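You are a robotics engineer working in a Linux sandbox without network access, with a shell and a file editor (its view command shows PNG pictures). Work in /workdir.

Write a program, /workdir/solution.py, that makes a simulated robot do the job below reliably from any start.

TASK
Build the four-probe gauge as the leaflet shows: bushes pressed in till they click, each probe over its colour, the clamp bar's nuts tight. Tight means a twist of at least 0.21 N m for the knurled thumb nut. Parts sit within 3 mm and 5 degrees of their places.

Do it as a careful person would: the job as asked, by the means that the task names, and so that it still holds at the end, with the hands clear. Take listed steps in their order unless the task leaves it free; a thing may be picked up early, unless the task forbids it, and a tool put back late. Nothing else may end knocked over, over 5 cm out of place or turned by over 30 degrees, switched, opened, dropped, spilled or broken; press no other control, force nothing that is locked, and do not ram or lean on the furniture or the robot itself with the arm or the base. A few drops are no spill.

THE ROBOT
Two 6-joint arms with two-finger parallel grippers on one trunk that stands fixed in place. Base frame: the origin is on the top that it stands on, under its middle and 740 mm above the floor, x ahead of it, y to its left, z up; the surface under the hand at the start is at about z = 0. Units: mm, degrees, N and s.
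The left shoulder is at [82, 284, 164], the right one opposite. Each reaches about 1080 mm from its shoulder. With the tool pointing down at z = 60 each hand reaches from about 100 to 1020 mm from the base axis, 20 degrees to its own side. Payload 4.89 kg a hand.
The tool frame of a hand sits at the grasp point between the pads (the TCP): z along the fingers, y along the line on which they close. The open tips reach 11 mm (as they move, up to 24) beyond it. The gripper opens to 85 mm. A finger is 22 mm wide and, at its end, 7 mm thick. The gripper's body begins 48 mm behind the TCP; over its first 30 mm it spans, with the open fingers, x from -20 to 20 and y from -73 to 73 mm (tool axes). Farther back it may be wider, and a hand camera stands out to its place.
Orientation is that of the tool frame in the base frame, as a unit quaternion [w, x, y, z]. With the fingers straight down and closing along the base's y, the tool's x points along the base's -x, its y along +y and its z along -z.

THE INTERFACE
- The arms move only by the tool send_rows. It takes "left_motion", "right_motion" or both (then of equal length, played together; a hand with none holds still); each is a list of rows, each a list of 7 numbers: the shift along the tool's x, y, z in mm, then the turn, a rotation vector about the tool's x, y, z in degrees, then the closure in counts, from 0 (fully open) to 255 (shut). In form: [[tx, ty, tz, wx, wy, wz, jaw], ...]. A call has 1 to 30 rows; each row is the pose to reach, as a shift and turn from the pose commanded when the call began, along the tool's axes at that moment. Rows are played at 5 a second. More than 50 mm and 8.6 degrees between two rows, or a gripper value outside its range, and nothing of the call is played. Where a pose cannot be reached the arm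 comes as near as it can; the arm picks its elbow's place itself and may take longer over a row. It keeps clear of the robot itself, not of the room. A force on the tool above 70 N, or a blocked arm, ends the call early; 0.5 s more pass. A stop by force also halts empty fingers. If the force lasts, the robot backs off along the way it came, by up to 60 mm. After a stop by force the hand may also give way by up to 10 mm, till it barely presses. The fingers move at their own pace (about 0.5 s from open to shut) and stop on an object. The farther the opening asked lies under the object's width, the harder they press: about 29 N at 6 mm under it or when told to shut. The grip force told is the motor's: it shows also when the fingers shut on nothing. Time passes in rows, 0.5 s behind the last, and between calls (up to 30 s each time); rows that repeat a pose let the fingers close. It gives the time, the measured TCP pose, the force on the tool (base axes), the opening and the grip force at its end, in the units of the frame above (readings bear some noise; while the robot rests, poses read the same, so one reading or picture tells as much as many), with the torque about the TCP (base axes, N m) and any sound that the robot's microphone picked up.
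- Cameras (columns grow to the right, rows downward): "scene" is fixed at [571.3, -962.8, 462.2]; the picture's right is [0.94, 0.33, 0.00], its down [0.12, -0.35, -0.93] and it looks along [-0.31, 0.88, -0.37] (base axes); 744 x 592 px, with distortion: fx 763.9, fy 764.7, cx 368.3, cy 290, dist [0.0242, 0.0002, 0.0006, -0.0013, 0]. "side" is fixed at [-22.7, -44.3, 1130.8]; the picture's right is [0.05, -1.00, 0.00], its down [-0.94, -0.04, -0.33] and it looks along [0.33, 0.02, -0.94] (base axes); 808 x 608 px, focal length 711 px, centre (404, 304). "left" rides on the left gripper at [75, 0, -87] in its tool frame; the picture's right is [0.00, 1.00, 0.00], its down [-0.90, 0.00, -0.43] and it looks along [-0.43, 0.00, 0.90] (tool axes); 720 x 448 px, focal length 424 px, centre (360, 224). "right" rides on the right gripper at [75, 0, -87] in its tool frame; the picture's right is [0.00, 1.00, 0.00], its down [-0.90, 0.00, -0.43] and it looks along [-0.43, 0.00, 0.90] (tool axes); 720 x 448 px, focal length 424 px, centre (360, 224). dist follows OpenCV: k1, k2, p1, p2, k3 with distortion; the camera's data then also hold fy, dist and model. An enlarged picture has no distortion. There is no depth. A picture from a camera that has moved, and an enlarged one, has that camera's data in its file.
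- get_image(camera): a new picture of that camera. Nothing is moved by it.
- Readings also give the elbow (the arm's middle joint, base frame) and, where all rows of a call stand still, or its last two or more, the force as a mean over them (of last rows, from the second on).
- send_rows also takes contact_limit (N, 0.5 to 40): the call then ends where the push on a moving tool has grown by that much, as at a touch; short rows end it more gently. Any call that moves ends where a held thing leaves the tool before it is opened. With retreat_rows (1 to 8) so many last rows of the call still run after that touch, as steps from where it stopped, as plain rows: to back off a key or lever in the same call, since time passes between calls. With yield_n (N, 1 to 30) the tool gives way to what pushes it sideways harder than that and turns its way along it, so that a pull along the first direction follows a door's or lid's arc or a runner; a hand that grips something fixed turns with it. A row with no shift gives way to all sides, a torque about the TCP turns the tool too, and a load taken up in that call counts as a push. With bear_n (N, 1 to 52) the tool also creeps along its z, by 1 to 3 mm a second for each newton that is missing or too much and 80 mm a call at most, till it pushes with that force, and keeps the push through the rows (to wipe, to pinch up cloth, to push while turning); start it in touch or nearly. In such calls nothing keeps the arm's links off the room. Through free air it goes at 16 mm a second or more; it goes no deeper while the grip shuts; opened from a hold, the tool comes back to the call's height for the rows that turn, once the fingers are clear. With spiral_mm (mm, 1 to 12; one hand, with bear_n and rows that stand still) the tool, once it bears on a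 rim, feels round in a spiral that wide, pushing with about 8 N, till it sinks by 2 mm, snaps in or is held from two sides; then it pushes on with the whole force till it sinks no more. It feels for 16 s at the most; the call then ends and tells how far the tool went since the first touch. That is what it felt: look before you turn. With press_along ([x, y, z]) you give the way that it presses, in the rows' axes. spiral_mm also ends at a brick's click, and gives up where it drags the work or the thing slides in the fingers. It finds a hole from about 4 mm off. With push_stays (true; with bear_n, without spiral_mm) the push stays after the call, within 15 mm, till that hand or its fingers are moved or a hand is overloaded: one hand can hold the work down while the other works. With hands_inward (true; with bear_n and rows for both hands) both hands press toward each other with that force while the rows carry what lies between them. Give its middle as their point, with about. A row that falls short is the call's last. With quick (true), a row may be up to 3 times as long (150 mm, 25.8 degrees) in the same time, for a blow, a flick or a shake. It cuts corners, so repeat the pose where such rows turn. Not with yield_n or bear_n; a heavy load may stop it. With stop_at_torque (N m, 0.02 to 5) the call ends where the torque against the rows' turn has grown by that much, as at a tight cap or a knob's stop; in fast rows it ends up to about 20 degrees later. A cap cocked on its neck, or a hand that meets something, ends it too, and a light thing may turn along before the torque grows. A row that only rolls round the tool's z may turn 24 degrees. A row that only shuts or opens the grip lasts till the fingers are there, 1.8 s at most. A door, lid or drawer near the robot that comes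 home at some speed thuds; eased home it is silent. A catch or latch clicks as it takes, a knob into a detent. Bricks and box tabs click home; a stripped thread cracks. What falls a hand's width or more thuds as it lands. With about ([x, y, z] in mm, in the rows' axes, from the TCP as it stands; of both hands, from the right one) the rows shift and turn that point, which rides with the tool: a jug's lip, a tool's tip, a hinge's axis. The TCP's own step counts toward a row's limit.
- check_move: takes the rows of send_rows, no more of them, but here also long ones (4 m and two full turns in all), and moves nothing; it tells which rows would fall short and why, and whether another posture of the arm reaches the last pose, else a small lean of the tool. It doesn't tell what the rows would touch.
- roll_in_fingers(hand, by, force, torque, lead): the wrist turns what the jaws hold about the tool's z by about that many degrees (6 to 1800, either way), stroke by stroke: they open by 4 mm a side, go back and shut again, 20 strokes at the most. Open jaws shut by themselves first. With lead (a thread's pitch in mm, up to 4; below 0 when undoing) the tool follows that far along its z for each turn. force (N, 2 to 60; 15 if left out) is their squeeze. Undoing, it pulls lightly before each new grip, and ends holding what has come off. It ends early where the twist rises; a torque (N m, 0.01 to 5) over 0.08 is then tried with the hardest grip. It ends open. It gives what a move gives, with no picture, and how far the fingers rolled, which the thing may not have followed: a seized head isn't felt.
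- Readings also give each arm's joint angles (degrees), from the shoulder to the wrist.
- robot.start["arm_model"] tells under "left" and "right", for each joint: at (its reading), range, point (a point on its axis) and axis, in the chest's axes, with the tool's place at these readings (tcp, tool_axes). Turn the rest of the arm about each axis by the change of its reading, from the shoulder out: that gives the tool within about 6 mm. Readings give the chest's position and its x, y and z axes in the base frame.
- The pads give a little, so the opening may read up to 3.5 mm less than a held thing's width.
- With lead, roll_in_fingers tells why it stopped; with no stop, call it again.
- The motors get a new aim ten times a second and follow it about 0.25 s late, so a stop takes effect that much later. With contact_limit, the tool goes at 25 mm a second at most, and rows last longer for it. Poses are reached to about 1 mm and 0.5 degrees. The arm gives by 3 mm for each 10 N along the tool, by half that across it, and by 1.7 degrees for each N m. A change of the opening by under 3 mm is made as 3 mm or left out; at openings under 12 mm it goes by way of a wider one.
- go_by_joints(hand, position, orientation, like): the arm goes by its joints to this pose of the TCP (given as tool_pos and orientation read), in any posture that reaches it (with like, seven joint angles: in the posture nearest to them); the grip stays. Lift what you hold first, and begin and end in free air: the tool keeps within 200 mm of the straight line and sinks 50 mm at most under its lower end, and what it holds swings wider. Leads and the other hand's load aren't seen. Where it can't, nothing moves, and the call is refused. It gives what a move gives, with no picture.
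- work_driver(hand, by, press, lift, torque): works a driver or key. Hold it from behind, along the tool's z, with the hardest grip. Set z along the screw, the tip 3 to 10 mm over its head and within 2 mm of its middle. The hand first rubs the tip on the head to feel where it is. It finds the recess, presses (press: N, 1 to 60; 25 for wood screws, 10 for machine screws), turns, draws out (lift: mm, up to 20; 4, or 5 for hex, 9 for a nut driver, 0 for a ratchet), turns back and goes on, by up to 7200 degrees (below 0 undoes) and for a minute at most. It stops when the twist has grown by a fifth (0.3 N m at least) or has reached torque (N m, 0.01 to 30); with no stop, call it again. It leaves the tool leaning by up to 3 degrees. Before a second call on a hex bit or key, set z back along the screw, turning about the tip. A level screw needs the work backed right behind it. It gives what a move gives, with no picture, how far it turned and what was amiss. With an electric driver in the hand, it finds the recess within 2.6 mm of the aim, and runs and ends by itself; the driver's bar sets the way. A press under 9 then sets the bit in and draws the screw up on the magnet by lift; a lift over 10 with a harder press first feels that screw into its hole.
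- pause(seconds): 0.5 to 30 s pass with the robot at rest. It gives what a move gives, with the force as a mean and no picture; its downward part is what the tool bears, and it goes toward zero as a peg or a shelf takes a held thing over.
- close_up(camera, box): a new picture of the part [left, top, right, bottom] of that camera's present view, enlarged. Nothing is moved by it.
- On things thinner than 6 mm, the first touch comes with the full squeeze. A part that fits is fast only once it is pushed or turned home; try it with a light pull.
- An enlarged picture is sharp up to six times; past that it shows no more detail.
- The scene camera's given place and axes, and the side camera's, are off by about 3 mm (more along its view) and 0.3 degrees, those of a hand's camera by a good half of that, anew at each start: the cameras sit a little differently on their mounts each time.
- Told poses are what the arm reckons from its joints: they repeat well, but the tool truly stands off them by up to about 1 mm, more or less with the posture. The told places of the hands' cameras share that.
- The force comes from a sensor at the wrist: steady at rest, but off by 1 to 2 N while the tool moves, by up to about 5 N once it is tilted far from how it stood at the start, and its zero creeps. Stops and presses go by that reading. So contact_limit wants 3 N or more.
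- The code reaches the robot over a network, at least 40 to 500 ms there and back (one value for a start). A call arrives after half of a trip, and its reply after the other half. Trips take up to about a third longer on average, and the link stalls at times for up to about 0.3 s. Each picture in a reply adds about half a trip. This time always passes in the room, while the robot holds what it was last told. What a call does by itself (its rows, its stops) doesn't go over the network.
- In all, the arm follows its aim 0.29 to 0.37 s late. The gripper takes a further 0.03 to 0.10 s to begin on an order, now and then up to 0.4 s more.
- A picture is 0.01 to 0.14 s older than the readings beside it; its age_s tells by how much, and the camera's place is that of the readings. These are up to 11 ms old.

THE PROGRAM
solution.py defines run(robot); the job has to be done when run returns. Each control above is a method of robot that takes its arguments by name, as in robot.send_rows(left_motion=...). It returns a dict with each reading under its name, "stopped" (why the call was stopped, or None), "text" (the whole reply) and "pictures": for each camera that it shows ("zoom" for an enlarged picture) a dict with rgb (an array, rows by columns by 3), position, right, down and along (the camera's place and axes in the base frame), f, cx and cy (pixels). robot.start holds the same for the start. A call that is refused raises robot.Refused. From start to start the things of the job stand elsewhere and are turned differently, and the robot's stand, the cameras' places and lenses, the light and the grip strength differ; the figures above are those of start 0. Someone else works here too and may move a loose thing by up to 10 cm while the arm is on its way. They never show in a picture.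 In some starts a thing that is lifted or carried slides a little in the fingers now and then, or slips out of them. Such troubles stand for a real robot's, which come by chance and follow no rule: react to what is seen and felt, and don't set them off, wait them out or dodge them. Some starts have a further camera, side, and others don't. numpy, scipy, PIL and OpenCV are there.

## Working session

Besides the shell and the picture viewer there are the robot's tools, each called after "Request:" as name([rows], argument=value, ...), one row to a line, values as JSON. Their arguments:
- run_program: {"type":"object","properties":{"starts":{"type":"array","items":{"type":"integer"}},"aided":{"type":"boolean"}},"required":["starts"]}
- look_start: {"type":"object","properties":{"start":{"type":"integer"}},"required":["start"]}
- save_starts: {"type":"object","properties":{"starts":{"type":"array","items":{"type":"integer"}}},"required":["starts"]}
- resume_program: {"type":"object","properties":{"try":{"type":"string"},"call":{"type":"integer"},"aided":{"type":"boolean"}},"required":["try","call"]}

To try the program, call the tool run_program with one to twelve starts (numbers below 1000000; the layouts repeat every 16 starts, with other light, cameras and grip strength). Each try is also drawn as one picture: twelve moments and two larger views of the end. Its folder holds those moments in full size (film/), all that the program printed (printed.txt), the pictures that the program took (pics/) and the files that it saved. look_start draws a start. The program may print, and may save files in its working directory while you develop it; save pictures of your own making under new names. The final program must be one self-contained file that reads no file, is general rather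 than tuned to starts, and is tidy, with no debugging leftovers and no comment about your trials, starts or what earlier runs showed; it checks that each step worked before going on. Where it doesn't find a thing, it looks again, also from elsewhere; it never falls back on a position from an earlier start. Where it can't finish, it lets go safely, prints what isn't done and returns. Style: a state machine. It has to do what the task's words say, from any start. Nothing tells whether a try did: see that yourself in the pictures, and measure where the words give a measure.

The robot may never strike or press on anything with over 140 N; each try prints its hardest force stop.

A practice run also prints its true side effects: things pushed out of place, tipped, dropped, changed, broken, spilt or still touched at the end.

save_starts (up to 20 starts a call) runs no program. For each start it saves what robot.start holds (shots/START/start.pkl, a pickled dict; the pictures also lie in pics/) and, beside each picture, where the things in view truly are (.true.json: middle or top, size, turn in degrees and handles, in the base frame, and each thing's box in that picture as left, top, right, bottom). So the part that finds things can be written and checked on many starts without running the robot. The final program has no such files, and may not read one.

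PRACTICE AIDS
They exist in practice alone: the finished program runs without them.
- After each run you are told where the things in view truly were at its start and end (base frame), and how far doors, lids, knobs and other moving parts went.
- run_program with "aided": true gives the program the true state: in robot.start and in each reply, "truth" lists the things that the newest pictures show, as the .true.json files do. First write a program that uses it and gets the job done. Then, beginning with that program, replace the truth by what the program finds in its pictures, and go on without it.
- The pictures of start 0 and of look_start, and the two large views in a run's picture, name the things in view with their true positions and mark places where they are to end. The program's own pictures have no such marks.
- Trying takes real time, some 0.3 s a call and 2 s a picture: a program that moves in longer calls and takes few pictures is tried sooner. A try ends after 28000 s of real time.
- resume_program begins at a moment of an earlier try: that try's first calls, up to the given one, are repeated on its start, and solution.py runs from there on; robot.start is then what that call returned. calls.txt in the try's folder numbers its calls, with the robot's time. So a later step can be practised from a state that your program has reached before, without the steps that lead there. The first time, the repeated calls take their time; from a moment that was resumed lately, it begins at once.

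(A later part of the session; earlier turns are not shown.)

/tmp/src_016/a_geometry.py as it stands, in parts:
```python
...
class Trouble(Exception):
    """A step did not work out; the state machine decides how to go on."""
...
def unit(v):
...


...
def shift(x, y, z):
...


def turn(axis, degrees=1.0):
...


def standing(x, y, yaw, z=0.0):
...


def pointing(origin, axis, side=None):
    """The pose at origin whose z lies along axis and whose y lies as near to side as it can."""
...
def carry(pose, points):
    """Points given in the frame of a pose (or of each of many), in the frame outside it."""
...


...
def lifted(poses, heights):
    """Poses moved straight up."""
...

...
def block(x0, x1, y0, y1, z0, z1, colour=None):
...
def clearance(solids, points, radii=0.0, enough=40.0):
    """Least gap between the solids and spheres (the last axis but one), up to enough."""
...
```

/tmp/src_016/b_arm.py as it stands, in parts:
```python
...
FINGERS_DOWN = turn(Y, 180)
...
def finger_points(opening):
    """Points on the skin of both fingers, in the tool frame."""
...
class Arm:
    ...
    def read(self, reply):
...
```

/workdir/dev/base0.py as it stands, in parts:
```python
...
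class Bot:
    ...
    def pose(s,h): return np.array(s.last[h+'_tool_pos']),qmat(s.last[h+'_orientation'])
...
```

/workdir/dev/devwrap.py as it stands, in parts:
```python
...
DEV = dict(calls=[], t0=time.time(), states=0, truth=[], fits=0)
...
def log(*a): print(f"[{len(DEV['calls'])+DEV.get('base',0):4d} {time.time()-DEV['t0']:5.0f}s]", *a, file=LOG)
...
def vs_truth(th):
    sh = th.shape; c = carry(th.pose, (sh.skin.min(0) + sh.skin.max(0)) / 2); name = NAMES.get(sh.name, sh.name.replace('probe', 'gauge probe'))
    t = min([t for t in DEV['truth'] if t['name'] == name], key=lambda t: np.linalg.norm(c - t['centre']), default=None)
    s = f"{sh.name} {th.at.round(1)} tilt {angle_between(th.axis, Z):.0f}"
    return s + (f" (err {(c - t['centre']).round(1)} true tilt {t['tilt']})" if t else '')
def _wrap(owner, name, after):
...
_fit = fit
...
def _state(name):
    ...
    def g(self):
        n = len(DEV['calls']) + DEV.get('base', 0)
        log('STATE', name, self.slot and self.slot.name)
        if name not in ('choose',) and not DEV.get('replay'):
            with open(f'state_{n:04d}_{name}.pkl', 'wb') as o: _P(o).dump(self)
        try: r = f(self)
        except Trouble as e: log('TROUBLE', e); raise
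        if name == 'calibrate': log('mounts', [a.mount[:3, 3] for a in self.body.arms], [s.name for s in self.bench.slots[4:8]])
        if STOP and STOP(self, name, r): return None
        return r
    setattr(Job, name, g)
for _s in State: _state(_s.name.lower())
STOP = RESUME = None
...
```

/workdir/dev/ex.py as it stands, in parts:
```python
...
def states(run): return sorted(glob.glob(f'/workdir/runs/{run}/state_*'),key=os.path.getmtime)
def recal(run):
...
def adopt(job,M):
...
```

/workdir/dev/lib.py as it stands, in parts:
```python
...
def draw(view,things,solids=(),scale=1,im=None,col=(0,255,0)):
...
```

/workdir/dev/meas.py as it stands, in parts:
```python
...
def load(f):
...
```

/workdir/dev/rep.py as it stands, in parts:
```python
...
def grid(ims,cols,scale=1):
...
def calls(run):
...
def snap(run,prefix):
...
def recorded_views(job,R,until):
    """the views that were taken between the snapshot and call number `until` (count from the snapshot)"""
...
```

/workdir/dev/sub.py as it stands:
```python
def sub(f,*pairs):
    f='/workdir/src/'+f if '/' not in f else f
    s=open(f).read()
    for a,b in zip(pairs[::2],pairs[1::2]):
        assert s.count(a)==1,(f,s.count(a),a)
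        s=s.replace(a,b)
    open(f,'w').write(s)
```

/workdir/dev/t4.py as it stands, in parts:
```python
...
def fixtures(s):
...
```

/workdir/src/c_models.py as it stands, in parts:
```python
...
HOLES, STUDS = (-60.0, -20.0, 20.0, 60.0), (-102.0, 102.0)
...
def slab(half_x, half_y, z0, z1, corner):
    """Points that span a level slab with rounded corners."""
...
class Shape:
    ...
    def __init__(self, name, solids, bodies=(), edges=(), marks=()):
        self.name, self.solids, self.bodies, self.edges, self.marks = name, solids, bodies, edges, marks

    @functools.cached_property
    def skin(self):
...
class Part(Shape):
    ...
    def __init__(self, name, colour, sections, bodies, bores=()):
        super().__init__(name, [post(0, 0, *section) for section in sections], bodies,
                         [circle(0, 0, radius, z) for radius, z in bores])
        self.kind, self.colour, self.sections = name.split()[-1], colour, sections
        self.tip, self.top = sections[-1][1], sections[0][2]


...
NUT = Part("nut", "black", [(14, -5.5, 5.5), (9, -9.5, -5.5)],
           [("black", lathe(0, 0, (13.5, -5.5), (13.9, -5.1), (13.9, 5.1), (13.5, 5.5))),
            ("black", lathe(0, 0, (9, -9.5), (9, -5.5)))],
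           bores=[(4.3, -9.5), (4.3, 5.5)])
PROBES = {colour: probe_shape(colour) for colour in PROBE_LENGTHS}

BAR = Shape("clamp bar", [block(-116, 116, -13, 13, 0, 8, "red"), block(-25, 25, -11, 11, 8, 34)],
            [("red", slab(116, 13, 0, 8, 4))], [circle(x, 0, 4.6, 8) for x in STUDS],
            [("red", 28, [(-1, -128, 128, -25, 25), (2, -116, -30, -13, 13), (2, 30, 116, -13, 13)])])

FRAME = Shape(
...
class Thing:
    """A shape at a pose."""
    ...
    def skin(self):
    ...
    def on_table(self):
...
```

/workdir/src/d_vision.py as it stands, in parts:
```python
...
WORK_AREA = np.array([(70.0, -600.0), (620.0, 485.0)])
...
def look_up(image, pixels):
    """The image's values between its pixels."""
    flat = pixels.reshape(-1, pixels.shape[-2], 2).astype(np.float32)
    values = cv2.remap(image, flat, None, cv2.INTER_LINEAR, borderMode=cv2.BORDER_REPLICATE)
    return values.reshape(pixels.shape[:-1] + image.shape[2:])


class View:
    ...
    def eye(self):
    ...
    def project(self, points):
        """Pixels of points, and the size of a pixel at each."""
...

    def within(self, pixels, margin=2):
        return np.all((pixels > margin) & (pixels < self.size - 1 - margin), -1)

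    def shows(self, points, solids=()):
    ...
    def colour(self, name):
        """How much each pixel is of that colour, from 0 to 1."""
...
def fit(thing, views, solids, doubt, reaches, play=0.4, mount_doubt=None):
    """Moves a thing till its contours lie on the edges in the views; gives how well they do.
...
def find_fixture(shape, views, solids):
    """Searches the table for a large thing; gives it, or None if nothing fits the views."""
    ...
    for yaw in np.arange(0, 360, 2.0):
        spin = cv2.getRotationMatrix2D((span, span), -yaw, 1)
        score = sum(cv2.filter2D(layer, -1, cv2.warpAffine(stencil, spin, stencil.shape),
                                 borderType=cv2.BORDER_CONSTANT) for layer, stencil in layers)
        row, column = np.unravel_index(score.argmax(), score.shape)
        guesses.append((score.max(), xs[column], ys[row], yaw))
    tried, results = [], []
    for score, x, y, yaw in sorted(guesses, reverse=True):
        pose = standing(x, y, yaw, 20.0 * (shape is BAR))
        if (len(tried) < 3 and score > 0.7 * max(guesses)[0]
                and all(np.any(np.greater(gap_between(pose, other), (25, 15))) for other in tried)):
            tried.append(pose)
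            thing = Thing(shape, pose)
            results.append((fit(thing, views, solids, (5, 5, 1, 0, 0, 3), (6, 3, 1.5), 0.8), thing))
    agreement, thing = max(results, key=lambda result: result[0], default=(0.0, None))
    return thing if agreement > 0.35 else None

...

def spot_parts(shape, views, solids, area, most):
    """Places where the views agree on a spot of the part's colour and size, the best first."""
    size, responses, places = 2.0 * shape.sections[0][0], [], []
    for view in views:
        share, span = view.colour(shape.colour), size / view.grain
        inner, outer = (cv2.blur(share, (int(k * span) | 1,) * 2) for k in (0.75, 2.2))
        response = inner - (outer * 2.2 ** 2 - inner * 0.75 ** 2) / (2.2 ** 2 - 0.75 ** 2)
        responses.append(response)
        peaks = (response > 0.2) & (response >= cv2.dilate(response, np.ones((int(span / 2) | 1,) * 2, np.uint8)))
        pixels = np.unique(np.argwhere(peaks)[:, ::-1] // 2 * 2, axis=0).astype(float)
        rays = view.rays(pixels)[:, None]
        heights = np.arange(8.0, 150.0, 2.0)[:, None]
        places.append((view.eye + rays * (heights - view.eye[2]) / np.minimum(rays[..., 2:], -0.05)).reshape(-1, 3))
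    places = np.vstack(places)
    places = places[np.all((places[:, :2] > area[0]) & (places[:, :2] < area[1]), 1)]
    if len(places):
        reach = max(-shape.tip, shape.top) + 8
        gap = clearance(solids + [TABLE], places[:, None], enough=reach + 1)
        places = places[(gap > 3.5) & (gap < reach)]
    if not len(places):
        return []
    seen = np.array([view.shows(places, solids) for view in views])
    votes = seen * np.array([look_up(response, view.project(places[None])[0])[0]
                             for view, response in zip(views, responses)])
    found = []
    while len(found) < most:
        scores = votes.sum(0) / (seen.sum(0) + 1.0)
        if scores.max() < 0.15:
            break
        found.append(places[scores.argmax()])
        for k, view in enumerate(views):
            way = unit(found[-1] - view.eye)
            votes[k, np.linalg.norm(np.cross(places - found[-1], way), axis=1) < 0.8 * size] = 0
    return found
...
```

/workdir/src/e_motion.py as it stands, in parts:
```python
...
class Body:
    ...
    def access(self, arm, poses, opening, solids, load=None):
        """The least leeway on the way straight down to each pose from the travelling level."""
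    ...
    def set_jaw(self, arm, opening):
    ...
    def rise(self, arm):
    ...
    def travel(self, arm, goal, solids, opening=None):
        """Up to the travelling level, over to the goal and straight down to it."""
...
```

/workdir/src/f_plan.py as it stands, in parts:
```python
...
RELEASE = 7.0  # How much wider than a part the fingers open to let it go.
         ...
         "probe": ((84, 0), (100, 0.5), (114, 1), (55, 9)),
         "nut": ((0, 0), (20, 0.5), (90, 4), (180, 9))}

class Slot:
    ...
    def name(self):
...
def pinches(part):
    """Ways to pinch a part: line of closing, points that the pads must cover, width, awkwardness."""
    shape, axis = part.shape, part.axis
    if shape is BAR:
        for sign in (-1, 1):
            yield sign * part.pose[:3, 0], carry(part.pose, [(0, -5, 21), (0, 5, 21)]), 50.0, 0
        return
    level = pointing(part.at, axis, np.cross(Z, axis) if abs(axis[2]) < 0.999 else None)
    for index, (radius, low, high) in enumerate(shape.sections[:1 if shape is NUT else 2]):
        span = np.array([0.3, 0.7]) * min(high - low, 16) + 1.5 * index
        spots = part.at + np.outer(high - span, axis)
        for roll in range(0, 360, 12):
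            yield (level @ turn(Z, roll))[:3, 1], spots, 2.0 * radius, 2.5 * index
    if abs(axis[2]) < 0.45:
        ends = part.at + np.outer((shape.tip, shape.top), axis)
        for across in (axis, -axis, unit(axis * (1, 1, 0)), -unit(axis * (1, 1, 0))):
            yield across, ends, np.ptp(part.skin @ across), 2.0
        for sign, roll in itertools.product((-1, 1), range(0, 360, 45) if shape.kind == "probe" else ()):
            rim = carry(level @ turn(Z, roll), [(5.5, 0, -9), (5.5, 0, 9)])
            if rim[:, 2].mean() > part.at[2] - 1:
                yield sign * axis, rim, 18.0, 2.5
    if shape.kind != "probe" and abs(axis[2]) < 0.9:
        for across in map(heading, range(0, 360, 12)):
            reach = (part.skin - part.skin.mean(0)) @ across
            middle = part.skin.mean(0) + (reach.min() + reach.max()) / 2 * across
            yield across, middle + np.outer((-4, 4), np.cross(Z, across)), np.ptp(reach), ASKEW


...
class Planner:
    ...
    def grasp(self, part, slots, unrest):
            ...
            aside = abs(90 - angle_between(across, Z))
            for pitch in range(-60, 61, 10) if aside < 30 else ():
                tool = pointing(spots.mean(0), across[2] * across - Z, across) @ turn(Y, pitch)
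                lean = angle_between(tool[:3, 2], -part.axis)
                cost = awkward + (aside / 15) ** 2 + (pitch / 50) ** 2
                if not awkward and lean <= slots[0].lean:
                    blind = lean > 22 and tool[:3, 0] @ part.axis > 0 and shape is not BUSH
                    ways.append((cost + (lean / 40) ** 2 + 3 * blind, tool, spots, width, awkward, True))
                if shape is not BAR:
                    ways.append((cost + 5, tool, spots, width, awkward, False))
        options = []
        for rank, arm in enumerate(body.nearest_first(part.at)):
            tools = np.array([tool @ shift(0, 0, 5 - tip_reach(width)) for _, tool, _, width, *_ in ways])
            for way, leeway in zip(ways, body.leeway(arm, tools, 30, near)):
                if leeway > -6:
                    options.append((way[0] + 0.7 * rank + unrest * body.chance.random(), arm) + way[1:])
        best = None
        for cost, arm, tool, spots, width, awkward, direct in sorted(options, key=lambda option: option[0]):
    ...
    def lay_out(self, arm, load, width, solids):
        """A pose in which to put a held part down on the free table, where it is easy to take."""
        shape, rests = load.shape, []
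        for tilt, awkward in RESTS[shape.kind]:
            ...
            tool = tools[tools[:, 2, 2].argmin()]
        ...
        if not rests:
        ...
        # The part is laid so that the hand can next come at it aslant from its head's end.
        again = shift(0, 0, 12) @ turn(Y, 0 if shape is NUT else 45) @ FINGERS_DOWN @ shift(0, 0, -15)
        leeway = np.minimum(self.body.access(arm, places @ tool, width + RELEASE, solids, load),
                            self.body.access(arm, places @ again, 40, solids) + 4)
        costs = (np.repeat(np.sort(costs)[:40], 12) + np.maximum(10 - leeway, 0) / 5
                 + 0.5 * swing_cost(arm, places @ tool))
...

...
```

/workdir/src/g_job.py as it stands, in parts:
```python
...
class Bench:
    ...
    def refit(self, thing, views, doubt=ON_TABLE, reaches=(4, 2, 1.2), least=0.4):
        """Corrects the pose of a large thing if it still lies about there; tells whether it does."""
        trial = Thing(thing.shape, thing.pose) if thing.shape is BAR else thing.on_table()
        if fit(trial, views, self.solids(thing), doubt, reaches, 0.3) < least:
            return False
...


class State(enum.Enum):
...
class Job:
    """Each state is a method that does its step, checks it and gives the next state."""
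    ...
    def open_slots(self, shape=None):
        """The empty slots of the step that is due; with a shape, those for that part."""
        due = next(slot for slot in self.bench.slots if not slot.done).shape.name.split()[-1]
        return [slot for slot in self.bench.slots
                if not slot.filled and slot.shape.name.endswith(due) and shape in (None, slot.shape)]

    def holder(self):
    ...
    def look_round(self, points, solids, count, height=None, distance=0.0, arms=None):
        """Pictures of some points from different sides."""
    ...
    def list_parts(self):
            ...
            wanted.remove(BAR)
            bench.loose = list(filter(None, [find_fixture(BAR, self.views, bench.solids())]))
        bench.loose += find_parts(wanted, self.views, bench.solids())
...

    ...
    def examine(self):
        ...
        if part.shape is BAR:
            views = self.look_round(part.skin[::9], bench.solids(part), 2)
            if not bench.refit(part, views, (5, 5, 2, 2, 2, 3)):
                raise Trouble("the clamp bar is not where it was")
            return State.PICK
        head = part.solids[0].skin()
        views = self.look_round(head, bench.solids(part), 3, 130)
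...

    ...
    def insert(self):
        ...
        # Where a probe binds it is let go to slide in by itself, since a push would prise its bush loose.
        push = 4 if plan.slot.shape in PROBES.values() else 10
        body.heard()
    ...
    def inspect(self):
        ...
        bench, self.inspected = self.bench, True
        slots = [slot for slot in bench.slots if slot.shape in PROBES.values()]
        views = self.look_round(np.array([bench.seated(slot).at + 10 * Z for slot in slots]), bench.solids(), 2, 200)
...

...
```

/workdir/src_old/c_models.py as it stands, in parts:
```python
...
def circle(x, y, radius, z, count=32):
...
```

View /tmp/a.png

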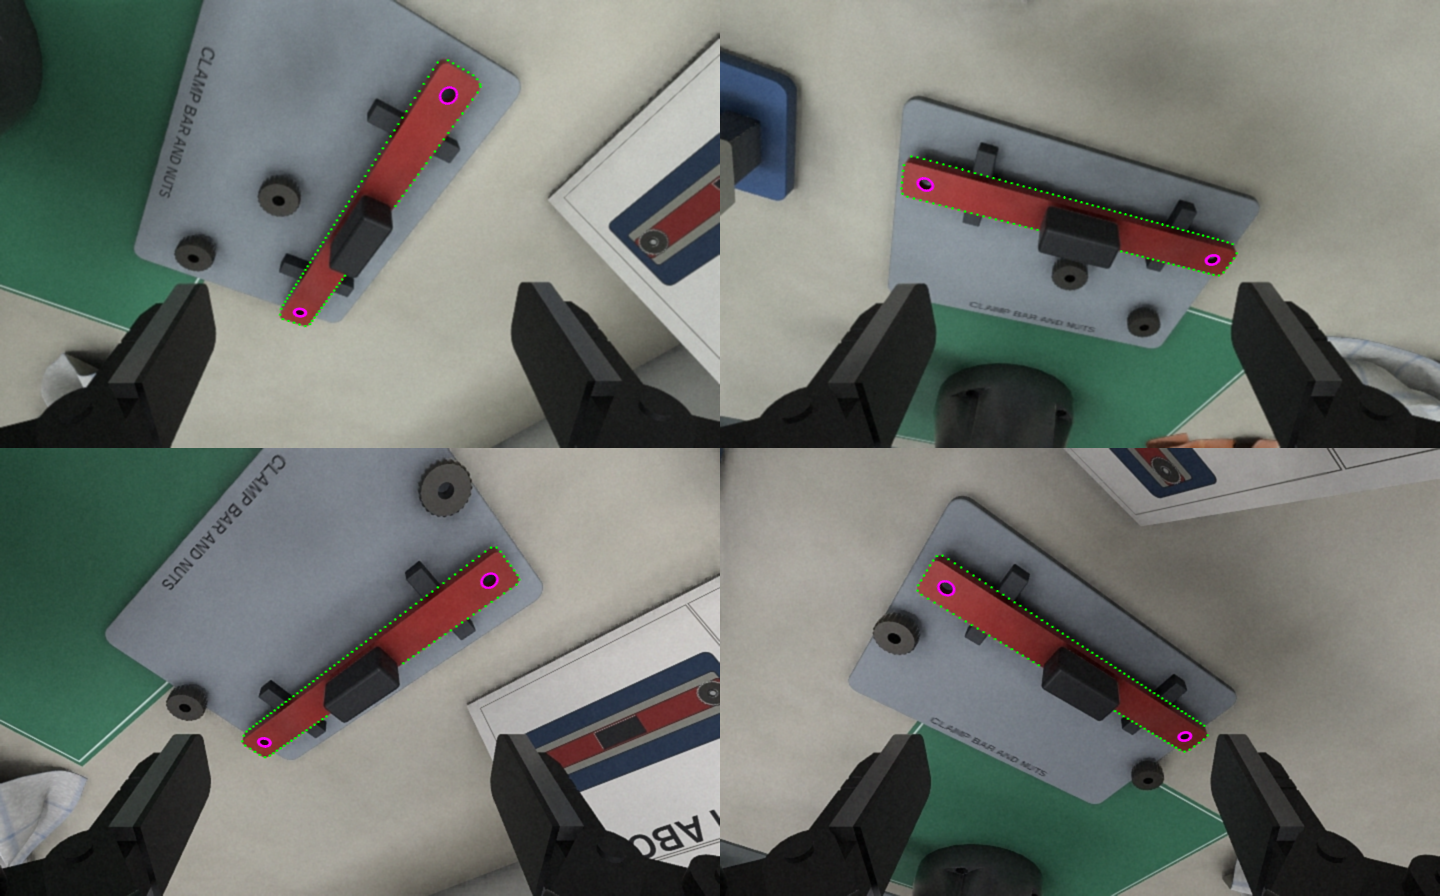

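```bash
cd /workdir && export OMP_NUM_THREADS=1 OPENBLAS_NUM_THREADS=1 && cat > /tmp/p.py <<'EOF'
exec(open('/workdir/dev/sub.py').read())
sub('c_models.py',
'''        self.name, self.solids, self.bodies, self.edges, self.marks = name, solids, bodies, edges, marks
''','''        self.name, self.kind = name, name.split()[-1]
        self.solids, self.bodies, self.edges, self.marks = solids, bodies, edges, marks
''',
"self.kind, self.colour, self.sections = name.split()[-1], colour, sections","self.colour, self.sections = colour, sections",
'''            [("red", slab(116, 13, 0, 8, 4))], [circle(x, 0, 4.6, 8) for x in STUDS],
            [("red", 28, [(-1, -128, 128, -25, 25), (2, -116, -30, -13, 13), (2, 30, 116, -13, 13)])])
''','''            [("red", slab(116, 13, 0, 8, 4)), (None, slab(25, 11, 8, 33.5, 2))],
            [circle(x, 0, 4.6, z) for x in STUDS for z in (0, 8)])
''')
sub('d_vision.py',
'''    flat = pixels.reshape(-1, pixels.shape[-2], 2).astype(np.float32)
    values = cv2.remap(image, flat, None, cv2.INTER_LINEAR, borderMode=cv2.BORDER_REPLICATE)
    return values.reshape(pixels.shape[:-1] + image.shape[2:])
''','''    count = pixels.size // 2
    rows = np.resize(pixels.astype(np.float32), (count // 1024 + 1, 1024, 2))
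    values = cv2.remap(image, rows, None, cv2.INTER_LINEAR, borderMode=cv2.BORDER_REPLICATE)
    return values.reshape((-1,) + image.shape[2:])[:count].reshape(pixels.shape[:-1] + image.shape[2:])
''',
'''    def within(self, pixels, margin=2):''','''    def behind(self, pixels, area):
        """Places over an area of the table that lie behind these pixels."""
        rays, heights = self.rays(pixels)[:, None], np.arange(8.0, 150.0, 2.0)[:, None]
        places = (self.eye + rays * (heights - self.eye[2]) / np.minimum(rays[..., 2:], -0.05)).reshape(-1, 3)
        return places[np.all((places[:, :2] > area[0]) & (places[:, :2] < area[1]), 1)]

    def within(self, pixels, margin=2):''',
"pose = standing(x, y, yaw, 20.0 * (shape is BAR))","pose = standing(x, y, yaw)",
'''        rays = view.rays(pixels)[:, None]
        heights = np.arange(8.0, 150.0, 2.0)[:, None]
        places.append((view.eye + rays * (heights - view.eye[2]) / np.minimum(rays[..., 2:], -0.05)).reshape(-1, 3))
    places = np.vstack(places)
    places = places[np.all((places[:, :2] > area[0]) & (places[:, :2] < area[1]), 1)]
''','''        places.append(view.behind(pixels, area))
    places = np.vstack(places)
''',
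'''    seen = np.array([view.shows(places, solids) for view in views])
    votes = seen * np.array([look_up(response, view.project(places[None])[0])[0]
                             for view, response in zip(views, responses)])
    found = []
''','''    (seen, votes), found = poll(views, responses, places, solids), []
''',
'''def spot_parts(shape, views, solids, area, most):''','''def poll(views, maps, places, solids):
    """Which of the places each view shows, and what its map says of them."""
    seen = np.array([view.shows(places, solids) for view in views])
    return seen, seen * np.array([look_up(each, view.project(places)[0]) for view, each in zip(views, maps)])


def red_line(views, solids):
    """The ends of the longest line along which the views agree on red; None if there is none."""
    places = np.vstack([view.behind(10.0 * np.argwhere(view.colour("red")[::10, ::10] > 0.7)[:, ::-1], WORK_AREA)
                        for view in views])
    if len(places) < 100:
        return None
    places = places[clearance(solids, places[:, None], enough=3) > 2]
    seen, votes = poll(views, [view.colour("red") for view in views], places, solids)
    weights = votes.sum(0) - 2 * (seen - votes).sum(0)
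    places, weights = places[weights > 1.3], weights[weights > 1.3]
    if len(places) < 30:
        return None
    best, near = 0.0, None
    for a, b in places[np.random.default_rng(0).choice(len(places), (400, 2), p=weights / weights.sum())]:
        along, aside = (places - a) @ unit(b - a), np.linalg.norm(np.cross(places - a, unit(b - a)), axis=1)
        score = np.sqrt(np.histogram(along, 58, (-232, 232), weights=weights * (aside < 12))[0]).sum()
        if score > best and np.linalg.norm(b - a) > 60:
            best, near = score, aside < 16
    if near is None:
        return None
    middle = np.average(places[near], 0, weights[near])
    way = np.linalg.svd((places[near] - middle) * weights[near, None], full_matrices=False)[2][0]
    return middle + np.outer(np.percentile((places[near] - middle) @ way, (1, 99)), way)


def find_bar(views, solids, former=None):
    """Finds the clamp bar, however it lies; gives it, or None if nothing fits the views."""
    def tried(pose):
        bar = Thing(BAR, pose)
        return fit(bar, views, solids, (8, 8, 8, 8, 4, 4), (10, 5, 2.5, 1.2), 0.4), bar

    agreement, bar = (0.0, None) if former is None else tried(former)
    ends = red_line(views, solids) if agreement < 0.6 else None
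    if ends is not None:
        way = unit(ends[1] - ends[0])
        level = pointing((0, 0, 0), Z - way[2] * way, np.cross(Z, way))
        middles = [ends.mean(0)] + [ends[0] + 113 * way, ends[1] - 113 * way] * int(abs((ends[1] - ends[0]) @ way - 226) > 14)
        results = [tried(shift(*middle) @ level @ turn(X, roll) @ shift(0, 0, -6))
                   for middle in middles for roll in (0, -45, 45, -93, 93)]
        agreement, bar = max(results + [(agreement, bar)], key=lambda result: result[0])
    return bar if agreement > 0.4 else None


def spot_parts(shape, views, solids, area, most):''')
sub('f_plan.py',
'''         "nut": ((0, 0), (20, 0.5), (90, 4), (180, 9))}''','''         "nut": ((0, 0), (20, 0.5), (90, 4), (180, 9)),
         "bar": ((0, 0), (93, 9))}''',
'''            yield sign * part.pose[:3, 0], carry(part.pose, [(0, -5, 21), (0, 5, 21)]), 50.0, 0
''','''            yield sign * part.pose[:3, 0], carry(part.pose, [(0, -5, 21), (0, 5, 21)]), 50.0, 0
            yield sign * part.pose[:3, 1], carry(part.pose, [(-5, 0, 21), (5, 0, 21)]), 22.0, 2
''',
'''                if shape is not BAR:
                    ways.append((cost + 5,''','''                ways.append((cost + 5,''',
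'''        leeway = np.minimum(self.body.access(arm, places @ tool, width + RELEASE, solids, load),
                            self.body.access(arm, places @ again, 40, solids) + 4)
''','''        leeway = np.minimum.reduce([self.body.access(arm, places @ tool, width + RELEASE, solids, load),
                                    self.body.access(arm, places @ again, 40, solids) + 4,
                                    clearance(solids + robot, carry(places @ tool, load.skin)) - 8])
''',
"turn(Y, 0 if shape is NUT else 45)","turn(Y, 0 if shape in (NUT, BAR) else 45)")
sub('g_job.py',
'''        trial = Thing(thing.shape, thing.pose) if thing.shape is BAR else thing.on_table()
''','''        trial = thing.on_table()
''',
'''"""Corrects the pose of a large thing if it''','''"""Corrects the pose of a fixture if it''',
'''        due = next(slot for slot in self.bench.slots if not slot.done).shape.name.split()[-1]
        return [slot for slot in self.bench.slots
                if not slot.filled and slot.shape.name.endswith(due) and shape in (None, slot.shape)]
''','''        due = next(slot for slot in self.bench.slots if not slot.done).shape.kind
        return [slot for slot in self.bench.slots
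                if not slot.filled and slot.shape.kind == due and shape in (None, slot.shape)]
''',
"[find_fixture(BAR, self.views, bench.solids())]","[find_bar(self.views, bench.solids())]",
'''            views = self.look_round(part.skin[::9], bench.solids(part), 2)
            if not bench.refit(part, views, (5, 5, 2, 2, 2, 3)):
                raise Trouble("the clamp bar is not where it was")
            return State.PICK
''','''            found = find_bar(self.look_round(part.skin[::9], bench.solids(part), 3), bench.solids(part), part.pose)
            if not found:
                raise Trouble("the clamp bar is not where it was")
            part.pose = found.pose
            return State.PICK
''',
'''        push = 4 if plan.slot.shape in PROBES.values() else 10''','''        push = 4 if plan.slot.shape.kind == "probe" else 10''',
'''if slot.shape in PROBES.values()]''','''if slot.shape.kind == "probe"]''')
EOF
python /tmp/p.py; cat > dev/bar.py <<'EOF'
"""find_bar on all recorded surveys and examines"""
exec(open('/workdir/dev/ex.py').read().split("if __name__")[0])
def show(b):
    if b is None: return 'NONE'
    return vs_truth(b)+f' roll {np.degrees(np.arcsin(b.pose[2,1])):.1f} pitch {np.degrees(np.arcsin(b.pose[2,0])):.1f} q {_fit(Thing(BAR,b.pose),views,solids,np.full(6,1e-3),(1.2,),0.4):.2f}'
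for run in sys.argv[1:]:
    fs=states(run); M=recal(run) if any(f.endswith('calibrate.pkl') for f in fs) else None
    for f,g in zip(fs,fs[1:]):
        if f.endswith('list_parts.pkl') or f.endswith('examine.pkl'):
            job,R=snap(run,os.path.basename(f)[6:]); b=job.bench
            if M: adopt(job,M)
            t0=time.time()
            if f.endswith('list_parts.pkl'):
                if b.slots[8].filled or job.holder() and job.holder().load.shape is BAR: continue
                DEV['truth']=[t for c in R.calls[max(R.n-46,0):R.n] for t in c[2].get('truth') or []]
                views,solids=job.views,b.solids(); r=find_bar(views,solids)
            elif job.part.shape is BAR:
                views=recorded_views(job,R,int(os.path.basename(g)[6:10])-int(os.path.basename(f)[6:10])); solids=b.solids(job.part)
                r=find_bar(views,solids,job.part.pose)
            else: continue
            print(run,os.path.basename(f)[6:-4],show(r),f'{time.time()-t0:.1f}s',flush=True)
EOF
(python dev/bar.py 016_start8 016_start9 016_start10 016_start11 > /tmp/b1.txt 2>&1 & python dev/bar.py 015_start1 015_start5 015_start6 015_start7 > /tmp/b2.txt 2>&1; wait); cat /tmp/b1.txt /tmp/b2.txt | sed 's/clamp bar//;s/true tilt/tt/'
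```

```text
016_start8 0046_list_parts  [ 399.8 -302.    19.4] tilt 2 (err [ 0.1 -0.1 -0.6] tt 0) roll 2.3 pitch -0.2 q 0.87 2.5s
016_start8 0205_list_parts  [ 399.5 -301.8   19.5] tilt 2 (err [-0.   0.2 -0.5] tt 0) roll 1.9 pitch -0.1 q 0.85 1.5s
016_start8 0474_examine  [ 399.2 -301.6   19.8] tilt 2 (err [ 0.7  0.4 -0.2] tt 0) roll -1.7 pitch -0.0 q 0.82 0.1s
016_start9 0048_list_parts  [ 353.5 -350.6   19.5] tilt 3 (err [-0.3  0.3 -0.6] tt 0) roll 2.9 pitch -0.3 q 0.76 2.2s
016_start9 0153_list_parts  [ 354.1 -350.5   19.6] tilt 3 (err [ 0.2  0.4 -0.4] tt 0) roll 3.1 pitch -0.2 q 0.80 1.3s
016_start9 0220_list_parts  [ 353.9 -350.5   19.7] tilt 3 (err [-0.   0.4 -0.3] tt 0) roll 3.1 pitch -0.2 q 0.80 1.4s
016_start9 0465_list_parts  [ 353.9 -350.5   19.6] tilt 3 (err [ 0.   0.4 -0.4] tt 0) roll 3.1 pitch -0.4 q 0.80 1.5s
016_start9 0503_examine  [ 354.2 -350.6   19. ] tilt 1 (err [ 1.5  0.4 -1. ] tt 0) roll -0.9 pitch -0.0 q 0.71 0.1s
016_start10 0047_list_parts  [ 362.1 -350.9   19.5] tilt 3 (err [ 0.2 -1.  -0.6] tt 0) roll 2.8 pitch 0.2 q 0.80 1.8s
016_start10 0102_list_parts  [ 362.  -350.7   19.7] tilt 3 (err [ 0.2 -0.8 -0.3] tt 0) roll 2.9 pitch 0.1 q 0.83 1.3s
016_start10 0449_examine  [ 361.8 -350.5   19.9] tilt 2 (err [ 1.4 -0.5 -0.1] tt 0) roll -2.0 pitch 0.0 q 0.76 0.1s
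016_start11 0046_list_parts  [ 343.  -384.6   19.5] tilt 2 (err [ 0.3  0.3 -0.5] tt 0) roll 2.2 pitch -0.1 q 0.80 2.4s
016_start11 0389_examine  [ 342.9 -384.5   19.6] tilt 2 (err [ 0.3  0.4 -0.4] tt 0) roll -1.8 pitch 0.1 q 0.74 0.1s
015_start1 0049_list_parts  [ 360.2 -395.2   19.4] tilt 2 (err [-0.5  0.9 -0.6] tt 0) roll -2.3 pitch 0.2 q 0.84 2.5s
015_start1 0432_list_parts  [ 360.  -394.9   19.6] tilt 3 (err [-0.8  1.1 -0.4] tt 0) roll -2.6 pitch 0.3 q 0.85 1.3s
015_start1 0452_examine  [ 360.2 -395.    19.5] tilt 1 (err [-0.1  1.  -0.5] tt 0) roll -1.3 pitch 0.2 q 0.83 0.1s
015_start5 0047_list_parts  [ 306.3 -330.5   20.3] tilt 1 (err [-0.1 -0.5  0.3] tt 0) roll 1.3 pitch 0.1 q 0.85 3.0s
015_start5 0381_examine  [ 306.1 -330.4   19.9] tilt 1 (err [-0.3 -0.3 -0.1] tt 0) roll -1.3 pitch -0.1 q 0.87 0.1s
015_start6 0046_list_parts  [ 413.9 -310.7   19.5] tilt 2 (err [ 0.3  0.3 -0.5] tt 0) roll -2.1 pitch 0.2 q 0.80 2.5s
015_start6 0323_list_parts  [ 414.  -310.8   20. ] tilt 2 (err [0.3 0.2 0. ] tt 0) roll -2.4 pitch 0.0 q 0.83 1.5s
015_start6 0433_examine  [ 413.9 -311.4   20.2] tilt 2 (err [ 1.5 -0.4  0.2] tt 0) roll -2.0 pitch 0.1 q 0.81 0.1s
015_start7 0048_list_parts  [ 363.3 -361.2   19.6] tilt 3 (err [-0.5 -0.2 -0.4] tt 0) roll -2.8 pitch 0.3 q 0.79 2.3s
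015_start7 0090_list_parts  [ 363.  -360.8   19.9] tilt 3 (err [-0.9  0.  -0.1] tt 0) roll -2.9 pitch 0.5 q 0.83 1.3s
015_start7 0453_examine  [ 362.9 -361.    19.5] tilt 2 (err [-0.7 -0.1 -0.5] tt 0) roll 2.1 pitch -0.1 q 0.83 0.1s
```

```bash
cd /workdir && export OMP_NUM_THREADS=1 OPENBLAS_NUM_THREADS=1 && cat > /tmp/v.py <<'EOF'
exec(open('/workdir/dev/ex.py').read().split("if __name__")[0])
D=[]
for run in ('016_start11','016_start8','016_start10','015_start5'):
  fs=states(run); M=recal(run)
  for f,g in zip(fs,fs[1:]):
    if f.endswith('examine.pkl'):
        job,R=snap(run,os.path.basename(f)[6:]); adopt(job,M)
        if job.part.shape is BAR:
            n=int(os.path.basename(g)[6:10])-int(os.path.basename(f)[6:10]); views=recorded_views(job,R,n)
            D.append((views,job.part.pose,job.bench.solids(job.part)))
  job,R=snap(run,'list_parts'); adopt(job,M); D.append((job.views,D[-1][1],job.bench.solids()))
for hx,hy,top,c in [(25,11,33.5,2),(25,11,32,2),(25,11,31,2),(25,11,30,2),(25,10,32,2),(25,10,33.5,2),(25,11,35,2),(25,12,32,2),(24,10,32,2)]:
    BAR.bodies[1]=(None,slab(hx,hy,8,top,c)); out=[]
    for views,pose,solids in D:
        b=Thing(BAR,pose); q=_fit(b,views,solids,(8,8,8,8,4,4),(5,2.5,1.2),0.4); out.append((q,np.degrees(np.arcsin(b.pose[2,1]))))
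    out=np.array(out); print(hx,hy,top,c,out[:,0].mean().round(3),out[:,1].round(1))
BAR.bodies[1]=(None,slab(25,11,8,33.5,2))
ims=[]
for views,pose,solids in D[0:5:2]:
    b=Thing(BAR,pose); _fit(b,views,solids,(8,8,8,0,4,4),(5,2.5,1.2),0.4)
    for v in views:
        u=v.project(carry(b.pose,(0,0,18)))[0].astype(int)*4; ims.append(draw(v,[b],scale=4)[max(u[1]-230,0):u[1]+230,max(u[0]-250,0):u[0]+250])
cv2.imwrite('/tmp/a.png',grid(ims,3,1))
EOF
python /tmp/v.py
```

```text
25 11 33.5 2 0.817 [ 0.1 -2.2 -1.5  2.4 -1.5  2.8 -1.3 -1.3]
25 11 32 2 0.842 [ 0.6 -1.6 -0.2  1.1 -1.2  1.8 -0.8 -0.9]
25 11 31 2 0.843 [ 0.5 -1.2 -0.2  0.6 -1.2  1.4 -0.6 -0.5]
25 11 30 2 0.844 [ 0.4 -1.2 -0.4  0.6 -1.2  2.2 -0.2 -0.3]
25 10 32 2 0.884 [ 0.4 -2.4 -0.1  0.8 -0.6  5.8 -0.5 -1.5]
25 10 33.5 2 0.873 [-0.1 -0.5 -0.   0.5  0.   0.6  0.3  0.3]
25 11 35 2 0.798 [-1.3 -2.7 -0.4  3.5 -0.7  3.7 -1.5 -1.5]
25 12 32 2 0.818 [ 1.3 -3.6 -0.5  3.2 -1.7  4.1 -2.9 -3.4]
24 10 32 2 0.897 [ 0.2 -2.6 -0.2  0.7 -0.7  6.2 -0.5 -1.7]
```

View /tmp/a.png

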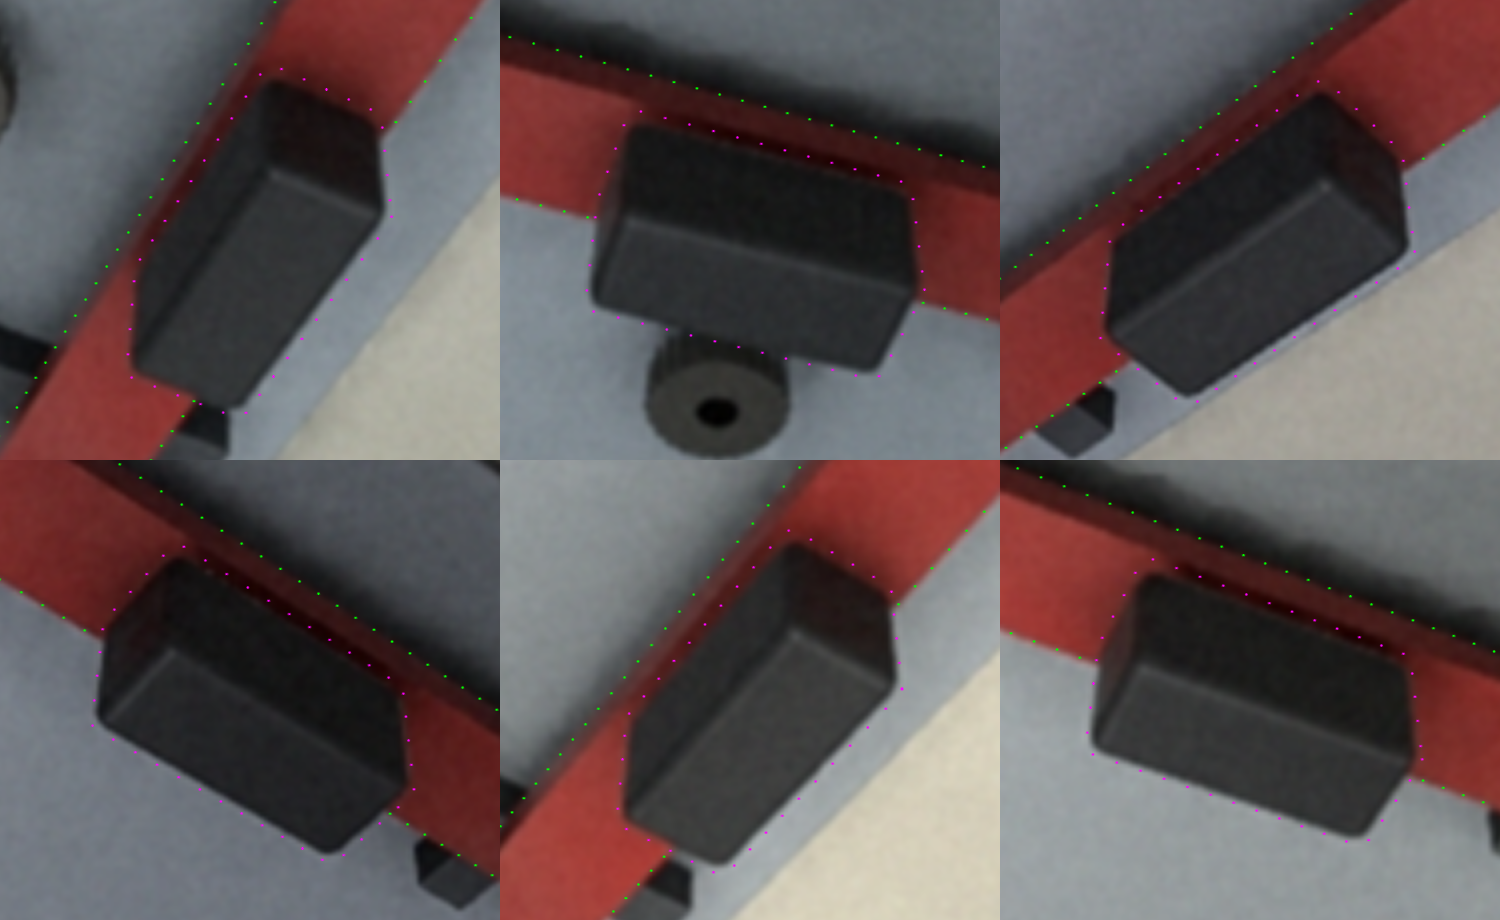

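```bash
cd /workdir && export OMP_NUM_THREADS=1 OPENBLAS_NUM_THREADS=1 && python - <<'EOF'
s=open('/tmp/v.py').read()
s=s.replace("for hx,hy,top,c in [(25,11,33.5,2),(25,11,32,2),(25,11,31,2),(25,11,30,2),(25,10,32,2),(25,10,33.5,2),(25,11,35,2),(25,12,32,2),(24,10,32,2)]:","for hx,hy,lo,top,c in [(24.3,10.2,8.7,33.3,1.5),(24.3,10,8.5,33.5,1.5),(24.5,10,9,33.5,2),(24,10,9,33.5,1),(24.5,10.3,9.5,33,2),(24.5,9.7,8.5,33.7,2)]:").replace("slab(hx,hy,8,top,c)","slab(hx,hy,lo,top,c)").replace("print(hx,hy,top","print(hx,hy,lo,top")
exec(s.split("BAR.bodies[1]=(None,slab(25")[0])
EOF
```

```text
24.3 10.2 8.7 33.3 1.5 0.901 [ 0.4 -2.6 -0.2  0.7 -0.7  6.3 -0.5 -1.7]
24.3 10 8.5 33.5 1.5 0.9 [-0.2 -0.5 -0.   0.5  0.1  0.5  0.3  0.5]
24.5 10 9 33.5 2 0.9 [-0.2 -0.5 -0.   0.5  0.1  0.5  0.2  0.4]
24 10 9 33.5 1 0.9 [-0.1 -0.5 -0.   0.5  0.1  0.5  0.3  0.5]
24.5 10.3 9.5 33 2 0.901 [ 0.4 -2.5 -0.2  0.8 -0.5  6.2 -0.5 -1.8]
24.5 9.7 8.5 33.7 2 0.901 [ 0.  -0.1 -0.1  0.1  0.   0.   0.7  0.8]
```

```bash
cd /workdir && export OMP_NUM_THREADS=1 OPENBLAS_NUM_THREADS=1 && cat > /tmp/p.py <<'EOF'
exec(open('/workdir/dev/sub.py').read())
sub('c_models.py','block(-25, 25, -11, 11, 8, 34)','block(-25, 25, -10, 10, 8, 34)','slab(25, 11, 8, 33.5, 2)','slab(24.5, 9.8, 9, 33.6, 2)')
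sub('f_plan.py','(5, 0, 21)]), 22.0, 2','(5, 0, 21)]), 20.0, 2')
EOF
python /tmp/p.py; (python dev/bar.py 016_start8 016_start10 016_start11 > /tmp/b1.txt 2>&1 & python dev/bar.py 015_start1 015_start5 015_start7 > /tmp/b2.txt 2>&1; wait); cat /tmp/b1.txt /tmp/b2.txt | sed 's/clamp bar//;s/true tilt/tt/' | cut -c1-30,60-200; cat build.sh
```

```text
016_start8 0046_list_parts  [ err [ 0.3  0.  -0.1] tt 0) roll 0.3 pitch -0.0 q 0.92 2.2s
016_start8 0205_list_parts  [ err [ 0.2  0.2 -0.2] tt 0) roll 0.1 pitch 0.0 q 0.90 1.5s
016_start8 0474_examine  [ 399 [ 0.4  0.4 -0.1] tt 0) roll -0.1 pitch -0.0 q 0.95 0.1s
016_start10 0047_list_parts  [(err [ 0.9 -0.9 -0.7] tt 0) roll 0.3 pitch 0.1 q 0.84 1.8s
016_start10 0102_list_parts  [(err [ 0.6 -0.7 -0.3] tt 0) roll 0.3 pitch 0.1 q 0.87 1.3s
016_start10 0449_examine  [ 36r [ 0.9 -0.5 -0.1] tt 0) roll 0.1 pitch 0.0 q 0.86 0.1s
016_start11 0046_list_parts  [(err [ 0.7  0.4 -0.4] tt 0) roll 0.3 pitch -0.1 q 0.84 2.3s
016_start11 0389_examine  [ 34r [ 0.7  0.5 -0.4] tt 0) roll -0.1 pitch 0.1 q 0.82 0.1s
015_start1 0049_list_parts  [ err [-0.1  0.9 -0.3] tt 0) roll 0.1 pitch 0.1 q 0.85 2.2s
015_start1 0432_list_parts  [ err [-0.4  1.2 -0.2] tt 0) roll -0.0 pitch 0.2 q 0.86 1.3s
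015_start1 0452_examine  [ 360 [ 0.3  1.  -0.5] tt 0) roll 0.6 pitch 0.2 q 0.91 0.1s
015_start5 0047_list_parts  [ err [ 0.3 -0.5  0.3] tt 0) roll -0.8 pitch 0.1 q 0.88 3.0s
015_start5 0381_examine  [ 305 [ 0.1 -0.3 -0.1] tt 0) roll 0.5 pitch -0.1 q 0.92 0.1s
015_start7 0048_list_parts  [ err [-0.1 -0.2 -0.1] tt 0) roll -0.3 pitch 0.2 q 0.85 2.2s
015_start7 0090_list_parts  [ err [-0.4  0.   0.1] tt 0) roll -0.4 pitch 0.3 q 0.86 1.3s
015_start7 0453_examine  [ 362 [-0.2 -0.  -0.4] tt 0) roll -0.1 pitch -0.0 q 0.84 0.1s
#!/bin/bash
# build.sh final | dev ["extra python"]
cd /workdir
python3 - "$@" <<'P'
import glob,sys
s='\n\n\n'.join(open(f).read().strip('\n') for f in sorted(glob.glob('src/*.py')))+'\n'
if sys.argv[1]=='dev': s+=open('dev/devwrap.py').read()+'\n'+'\n'.join(sys.argv[2:])+'\n'
compile(s,'solution.py','exec'); open('solution.py','w').write(s); print(len(s.splitlines()),'lines')
P
```

```bash
cd /workdir && export OMP_NUM_THREADS=1 OPENBLAS_NUM_THREADS=1 && python - <<'EOF'
s=open('dev/devwrap.py').read()
s=s.replace("for _s in State: _state(_s.name.lower())","""MISHAPS = []   # (kind, fixture or None, x, y, lowest z, yaw, tool pitch): let go there, unbeknown to the job
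_insert = Job.insert
def _mishap(self):
    arm = self.holder()
    m = next((m for m in MISHAPS if m[0] == arm.load.shape.kind), None)
    if m:
        MISHAPS.remove(m); _, fx, x, y, z, yaw, pitch = m; body = self.body; solids = self.bench.solids()
        base = self.bench.fixtures[fx].pose if fx else np.eye(4)
        for extra in (0, 180, 90, 270, 45, 135, 225, 315):
            pose = base @ shift(x, y, 0) @ turn(Z, yaw + extra) @ FINGERS_DOWN @ turn(Y, pitch)
            pose = shift(*(pose[:3, 3] - carry(pose, arm.load.at)) * (1, 1, 0)) @ pose
            pose = lifted(pose, z - min(carry(pose, arm.load.skin)[:, 2].min(), carry(pose, finger_points(arm.opening))[:, 2].min()))
            if body.access(arm, pose[None], arm.opening + 14, solids, arm.load)[0] > 0:
                jaw = arm.jaw; body.travel(arm, pose, solids); body.set_jaw(arm, arm.opening + 14); body.rise(arm); body.set_jaw(arm, jaw)
                log('MISHAP', m[0], m[2:], extra); break
        else: log('MISHAP not reachable', m)
    return _insert(self)
Job.insert = _mishap
for _s in State: _state(_s.name.lower())""")
s=s.replace("""        except Trouble as e: log('TROUBLE', e); raise
""","""        except Trouble as e: log('TROUBLE', e); raise
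        except Exception:
            import traceback; log('CRASH', traceback.format_exc()); raise
""")
open('dev/devwrap.py','w').write(s)
EOF
./build.sh dev "RESUME='/workdir/runs/016_start11/state_0393_pick.pkl'" "MISHAPS += [('bar',BAR_BOARD,0,20,165,70,0),('bar',None,440,-150,15,10,55),('bar',FRAME,30,-45,165,70,0),('bar',BAR_BOARD,40,60,165,100,25)]" "MOST_SETBACKS_PER_SLOT=20" "STOP=lambda job,name,r: job.bench.slots[8].done"
```

```text
2121 lines
```

Request:
resume_program(try="runs/016_start11", call=393, aided=true)

```text
start 11: the program ran to its end; ended at 1006 s after 67 calls; force stops 0; side effects: none; picture: runs/017_start11/film.png
truly, at the start (base frame, mm): gauge frame middle [313.0, -71.0, 67.0], turned -90.0 degrees; red gauge probe middle [209.0, 166.0, 7.0], turned 5.0 degrees; yellow gauge probe middle [363.0, 251.0, 48.0], turned -90.0 degrees; green gauge probe middle [330.0, 257.0, 15.0], turned 169.0 degrees; blue gauge probe middle [363.0, 203.0, 45.0], turned -90.0 degrees; red clamp bar middle [342.0, -385.0, 37.0], turned -85.0 degrees; brass guide bush middle [220.0, 301.0, 9.0], turned -1.0 degrees; brass guide bush middle [377.0, 292.0, 13.0], turned -131.0 degrees; brass guide bush middle [323.0, 141.0, 21.0], turned 178.0 degrees; brass guide bush middle [242.0, 131.0, 21.0], turned 95.0 degrees; knurled thumb nut middle [289.0, -401.0, 16.0], turned 36.0 degrees; knurled thumb nut middle [260.0, -482.0, 16.0], turned -102.0 degrees; leaflet middle [539.0, -93.0, 133.0], turned -88.0 degrees; bush board middle [318.0, 179.0, 17.0], turned -90.0 degrees
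truly, at the end (base frame, mm): gauge frame middle [313.0, -71.0, 67.0], turned -90.0 degrees; red gauge probe middle [313.0, -11.0, 68.0], turned -4.0 degrees; yellow gauge probe middle [313.0, -51.0, 59.0], turned -59.0 degrees; green gauge probe middle [313.0, -91.0, 65.0], turned -29.0 degrees; blue gauge probe middle [313.0, -131.0, 62.0], turned -125.0 degrees; red clamp bar middle [313.0, -71.0, 129.0], turned -90.0 degrees; brass guide bush middle [313.0, -131.0, 69.0], turned 126.0 degrees; brass guide bush middle [313.0, -11.0, 69.0], turned -124.0 degrees; brass guide bush middle [313.0, -91.0, 69.0], turned 106.0 degrees; brass guide bush middle [313.0, -51.0, 69.0], turned 32.0 degrees; knurled thumb nut middle [286.0, -402.0, 16.0], turned 42.0 degrees; knurled thumb nut middle [260.0, -482.0, 16.0], turned -102.0 degrees; leaflet middle [539.0, -93.0, 133.0], turned -88.0 degrees; bush board middle [318.0, 179.0, 17.0], turned -90.0 degrees; clamp bar board middle [298.0, -389.0, 10.0], turned -85.0 degrees
insert: the clamp bar is not in the fingers
calls 67, setbacks 1, real 957s
```

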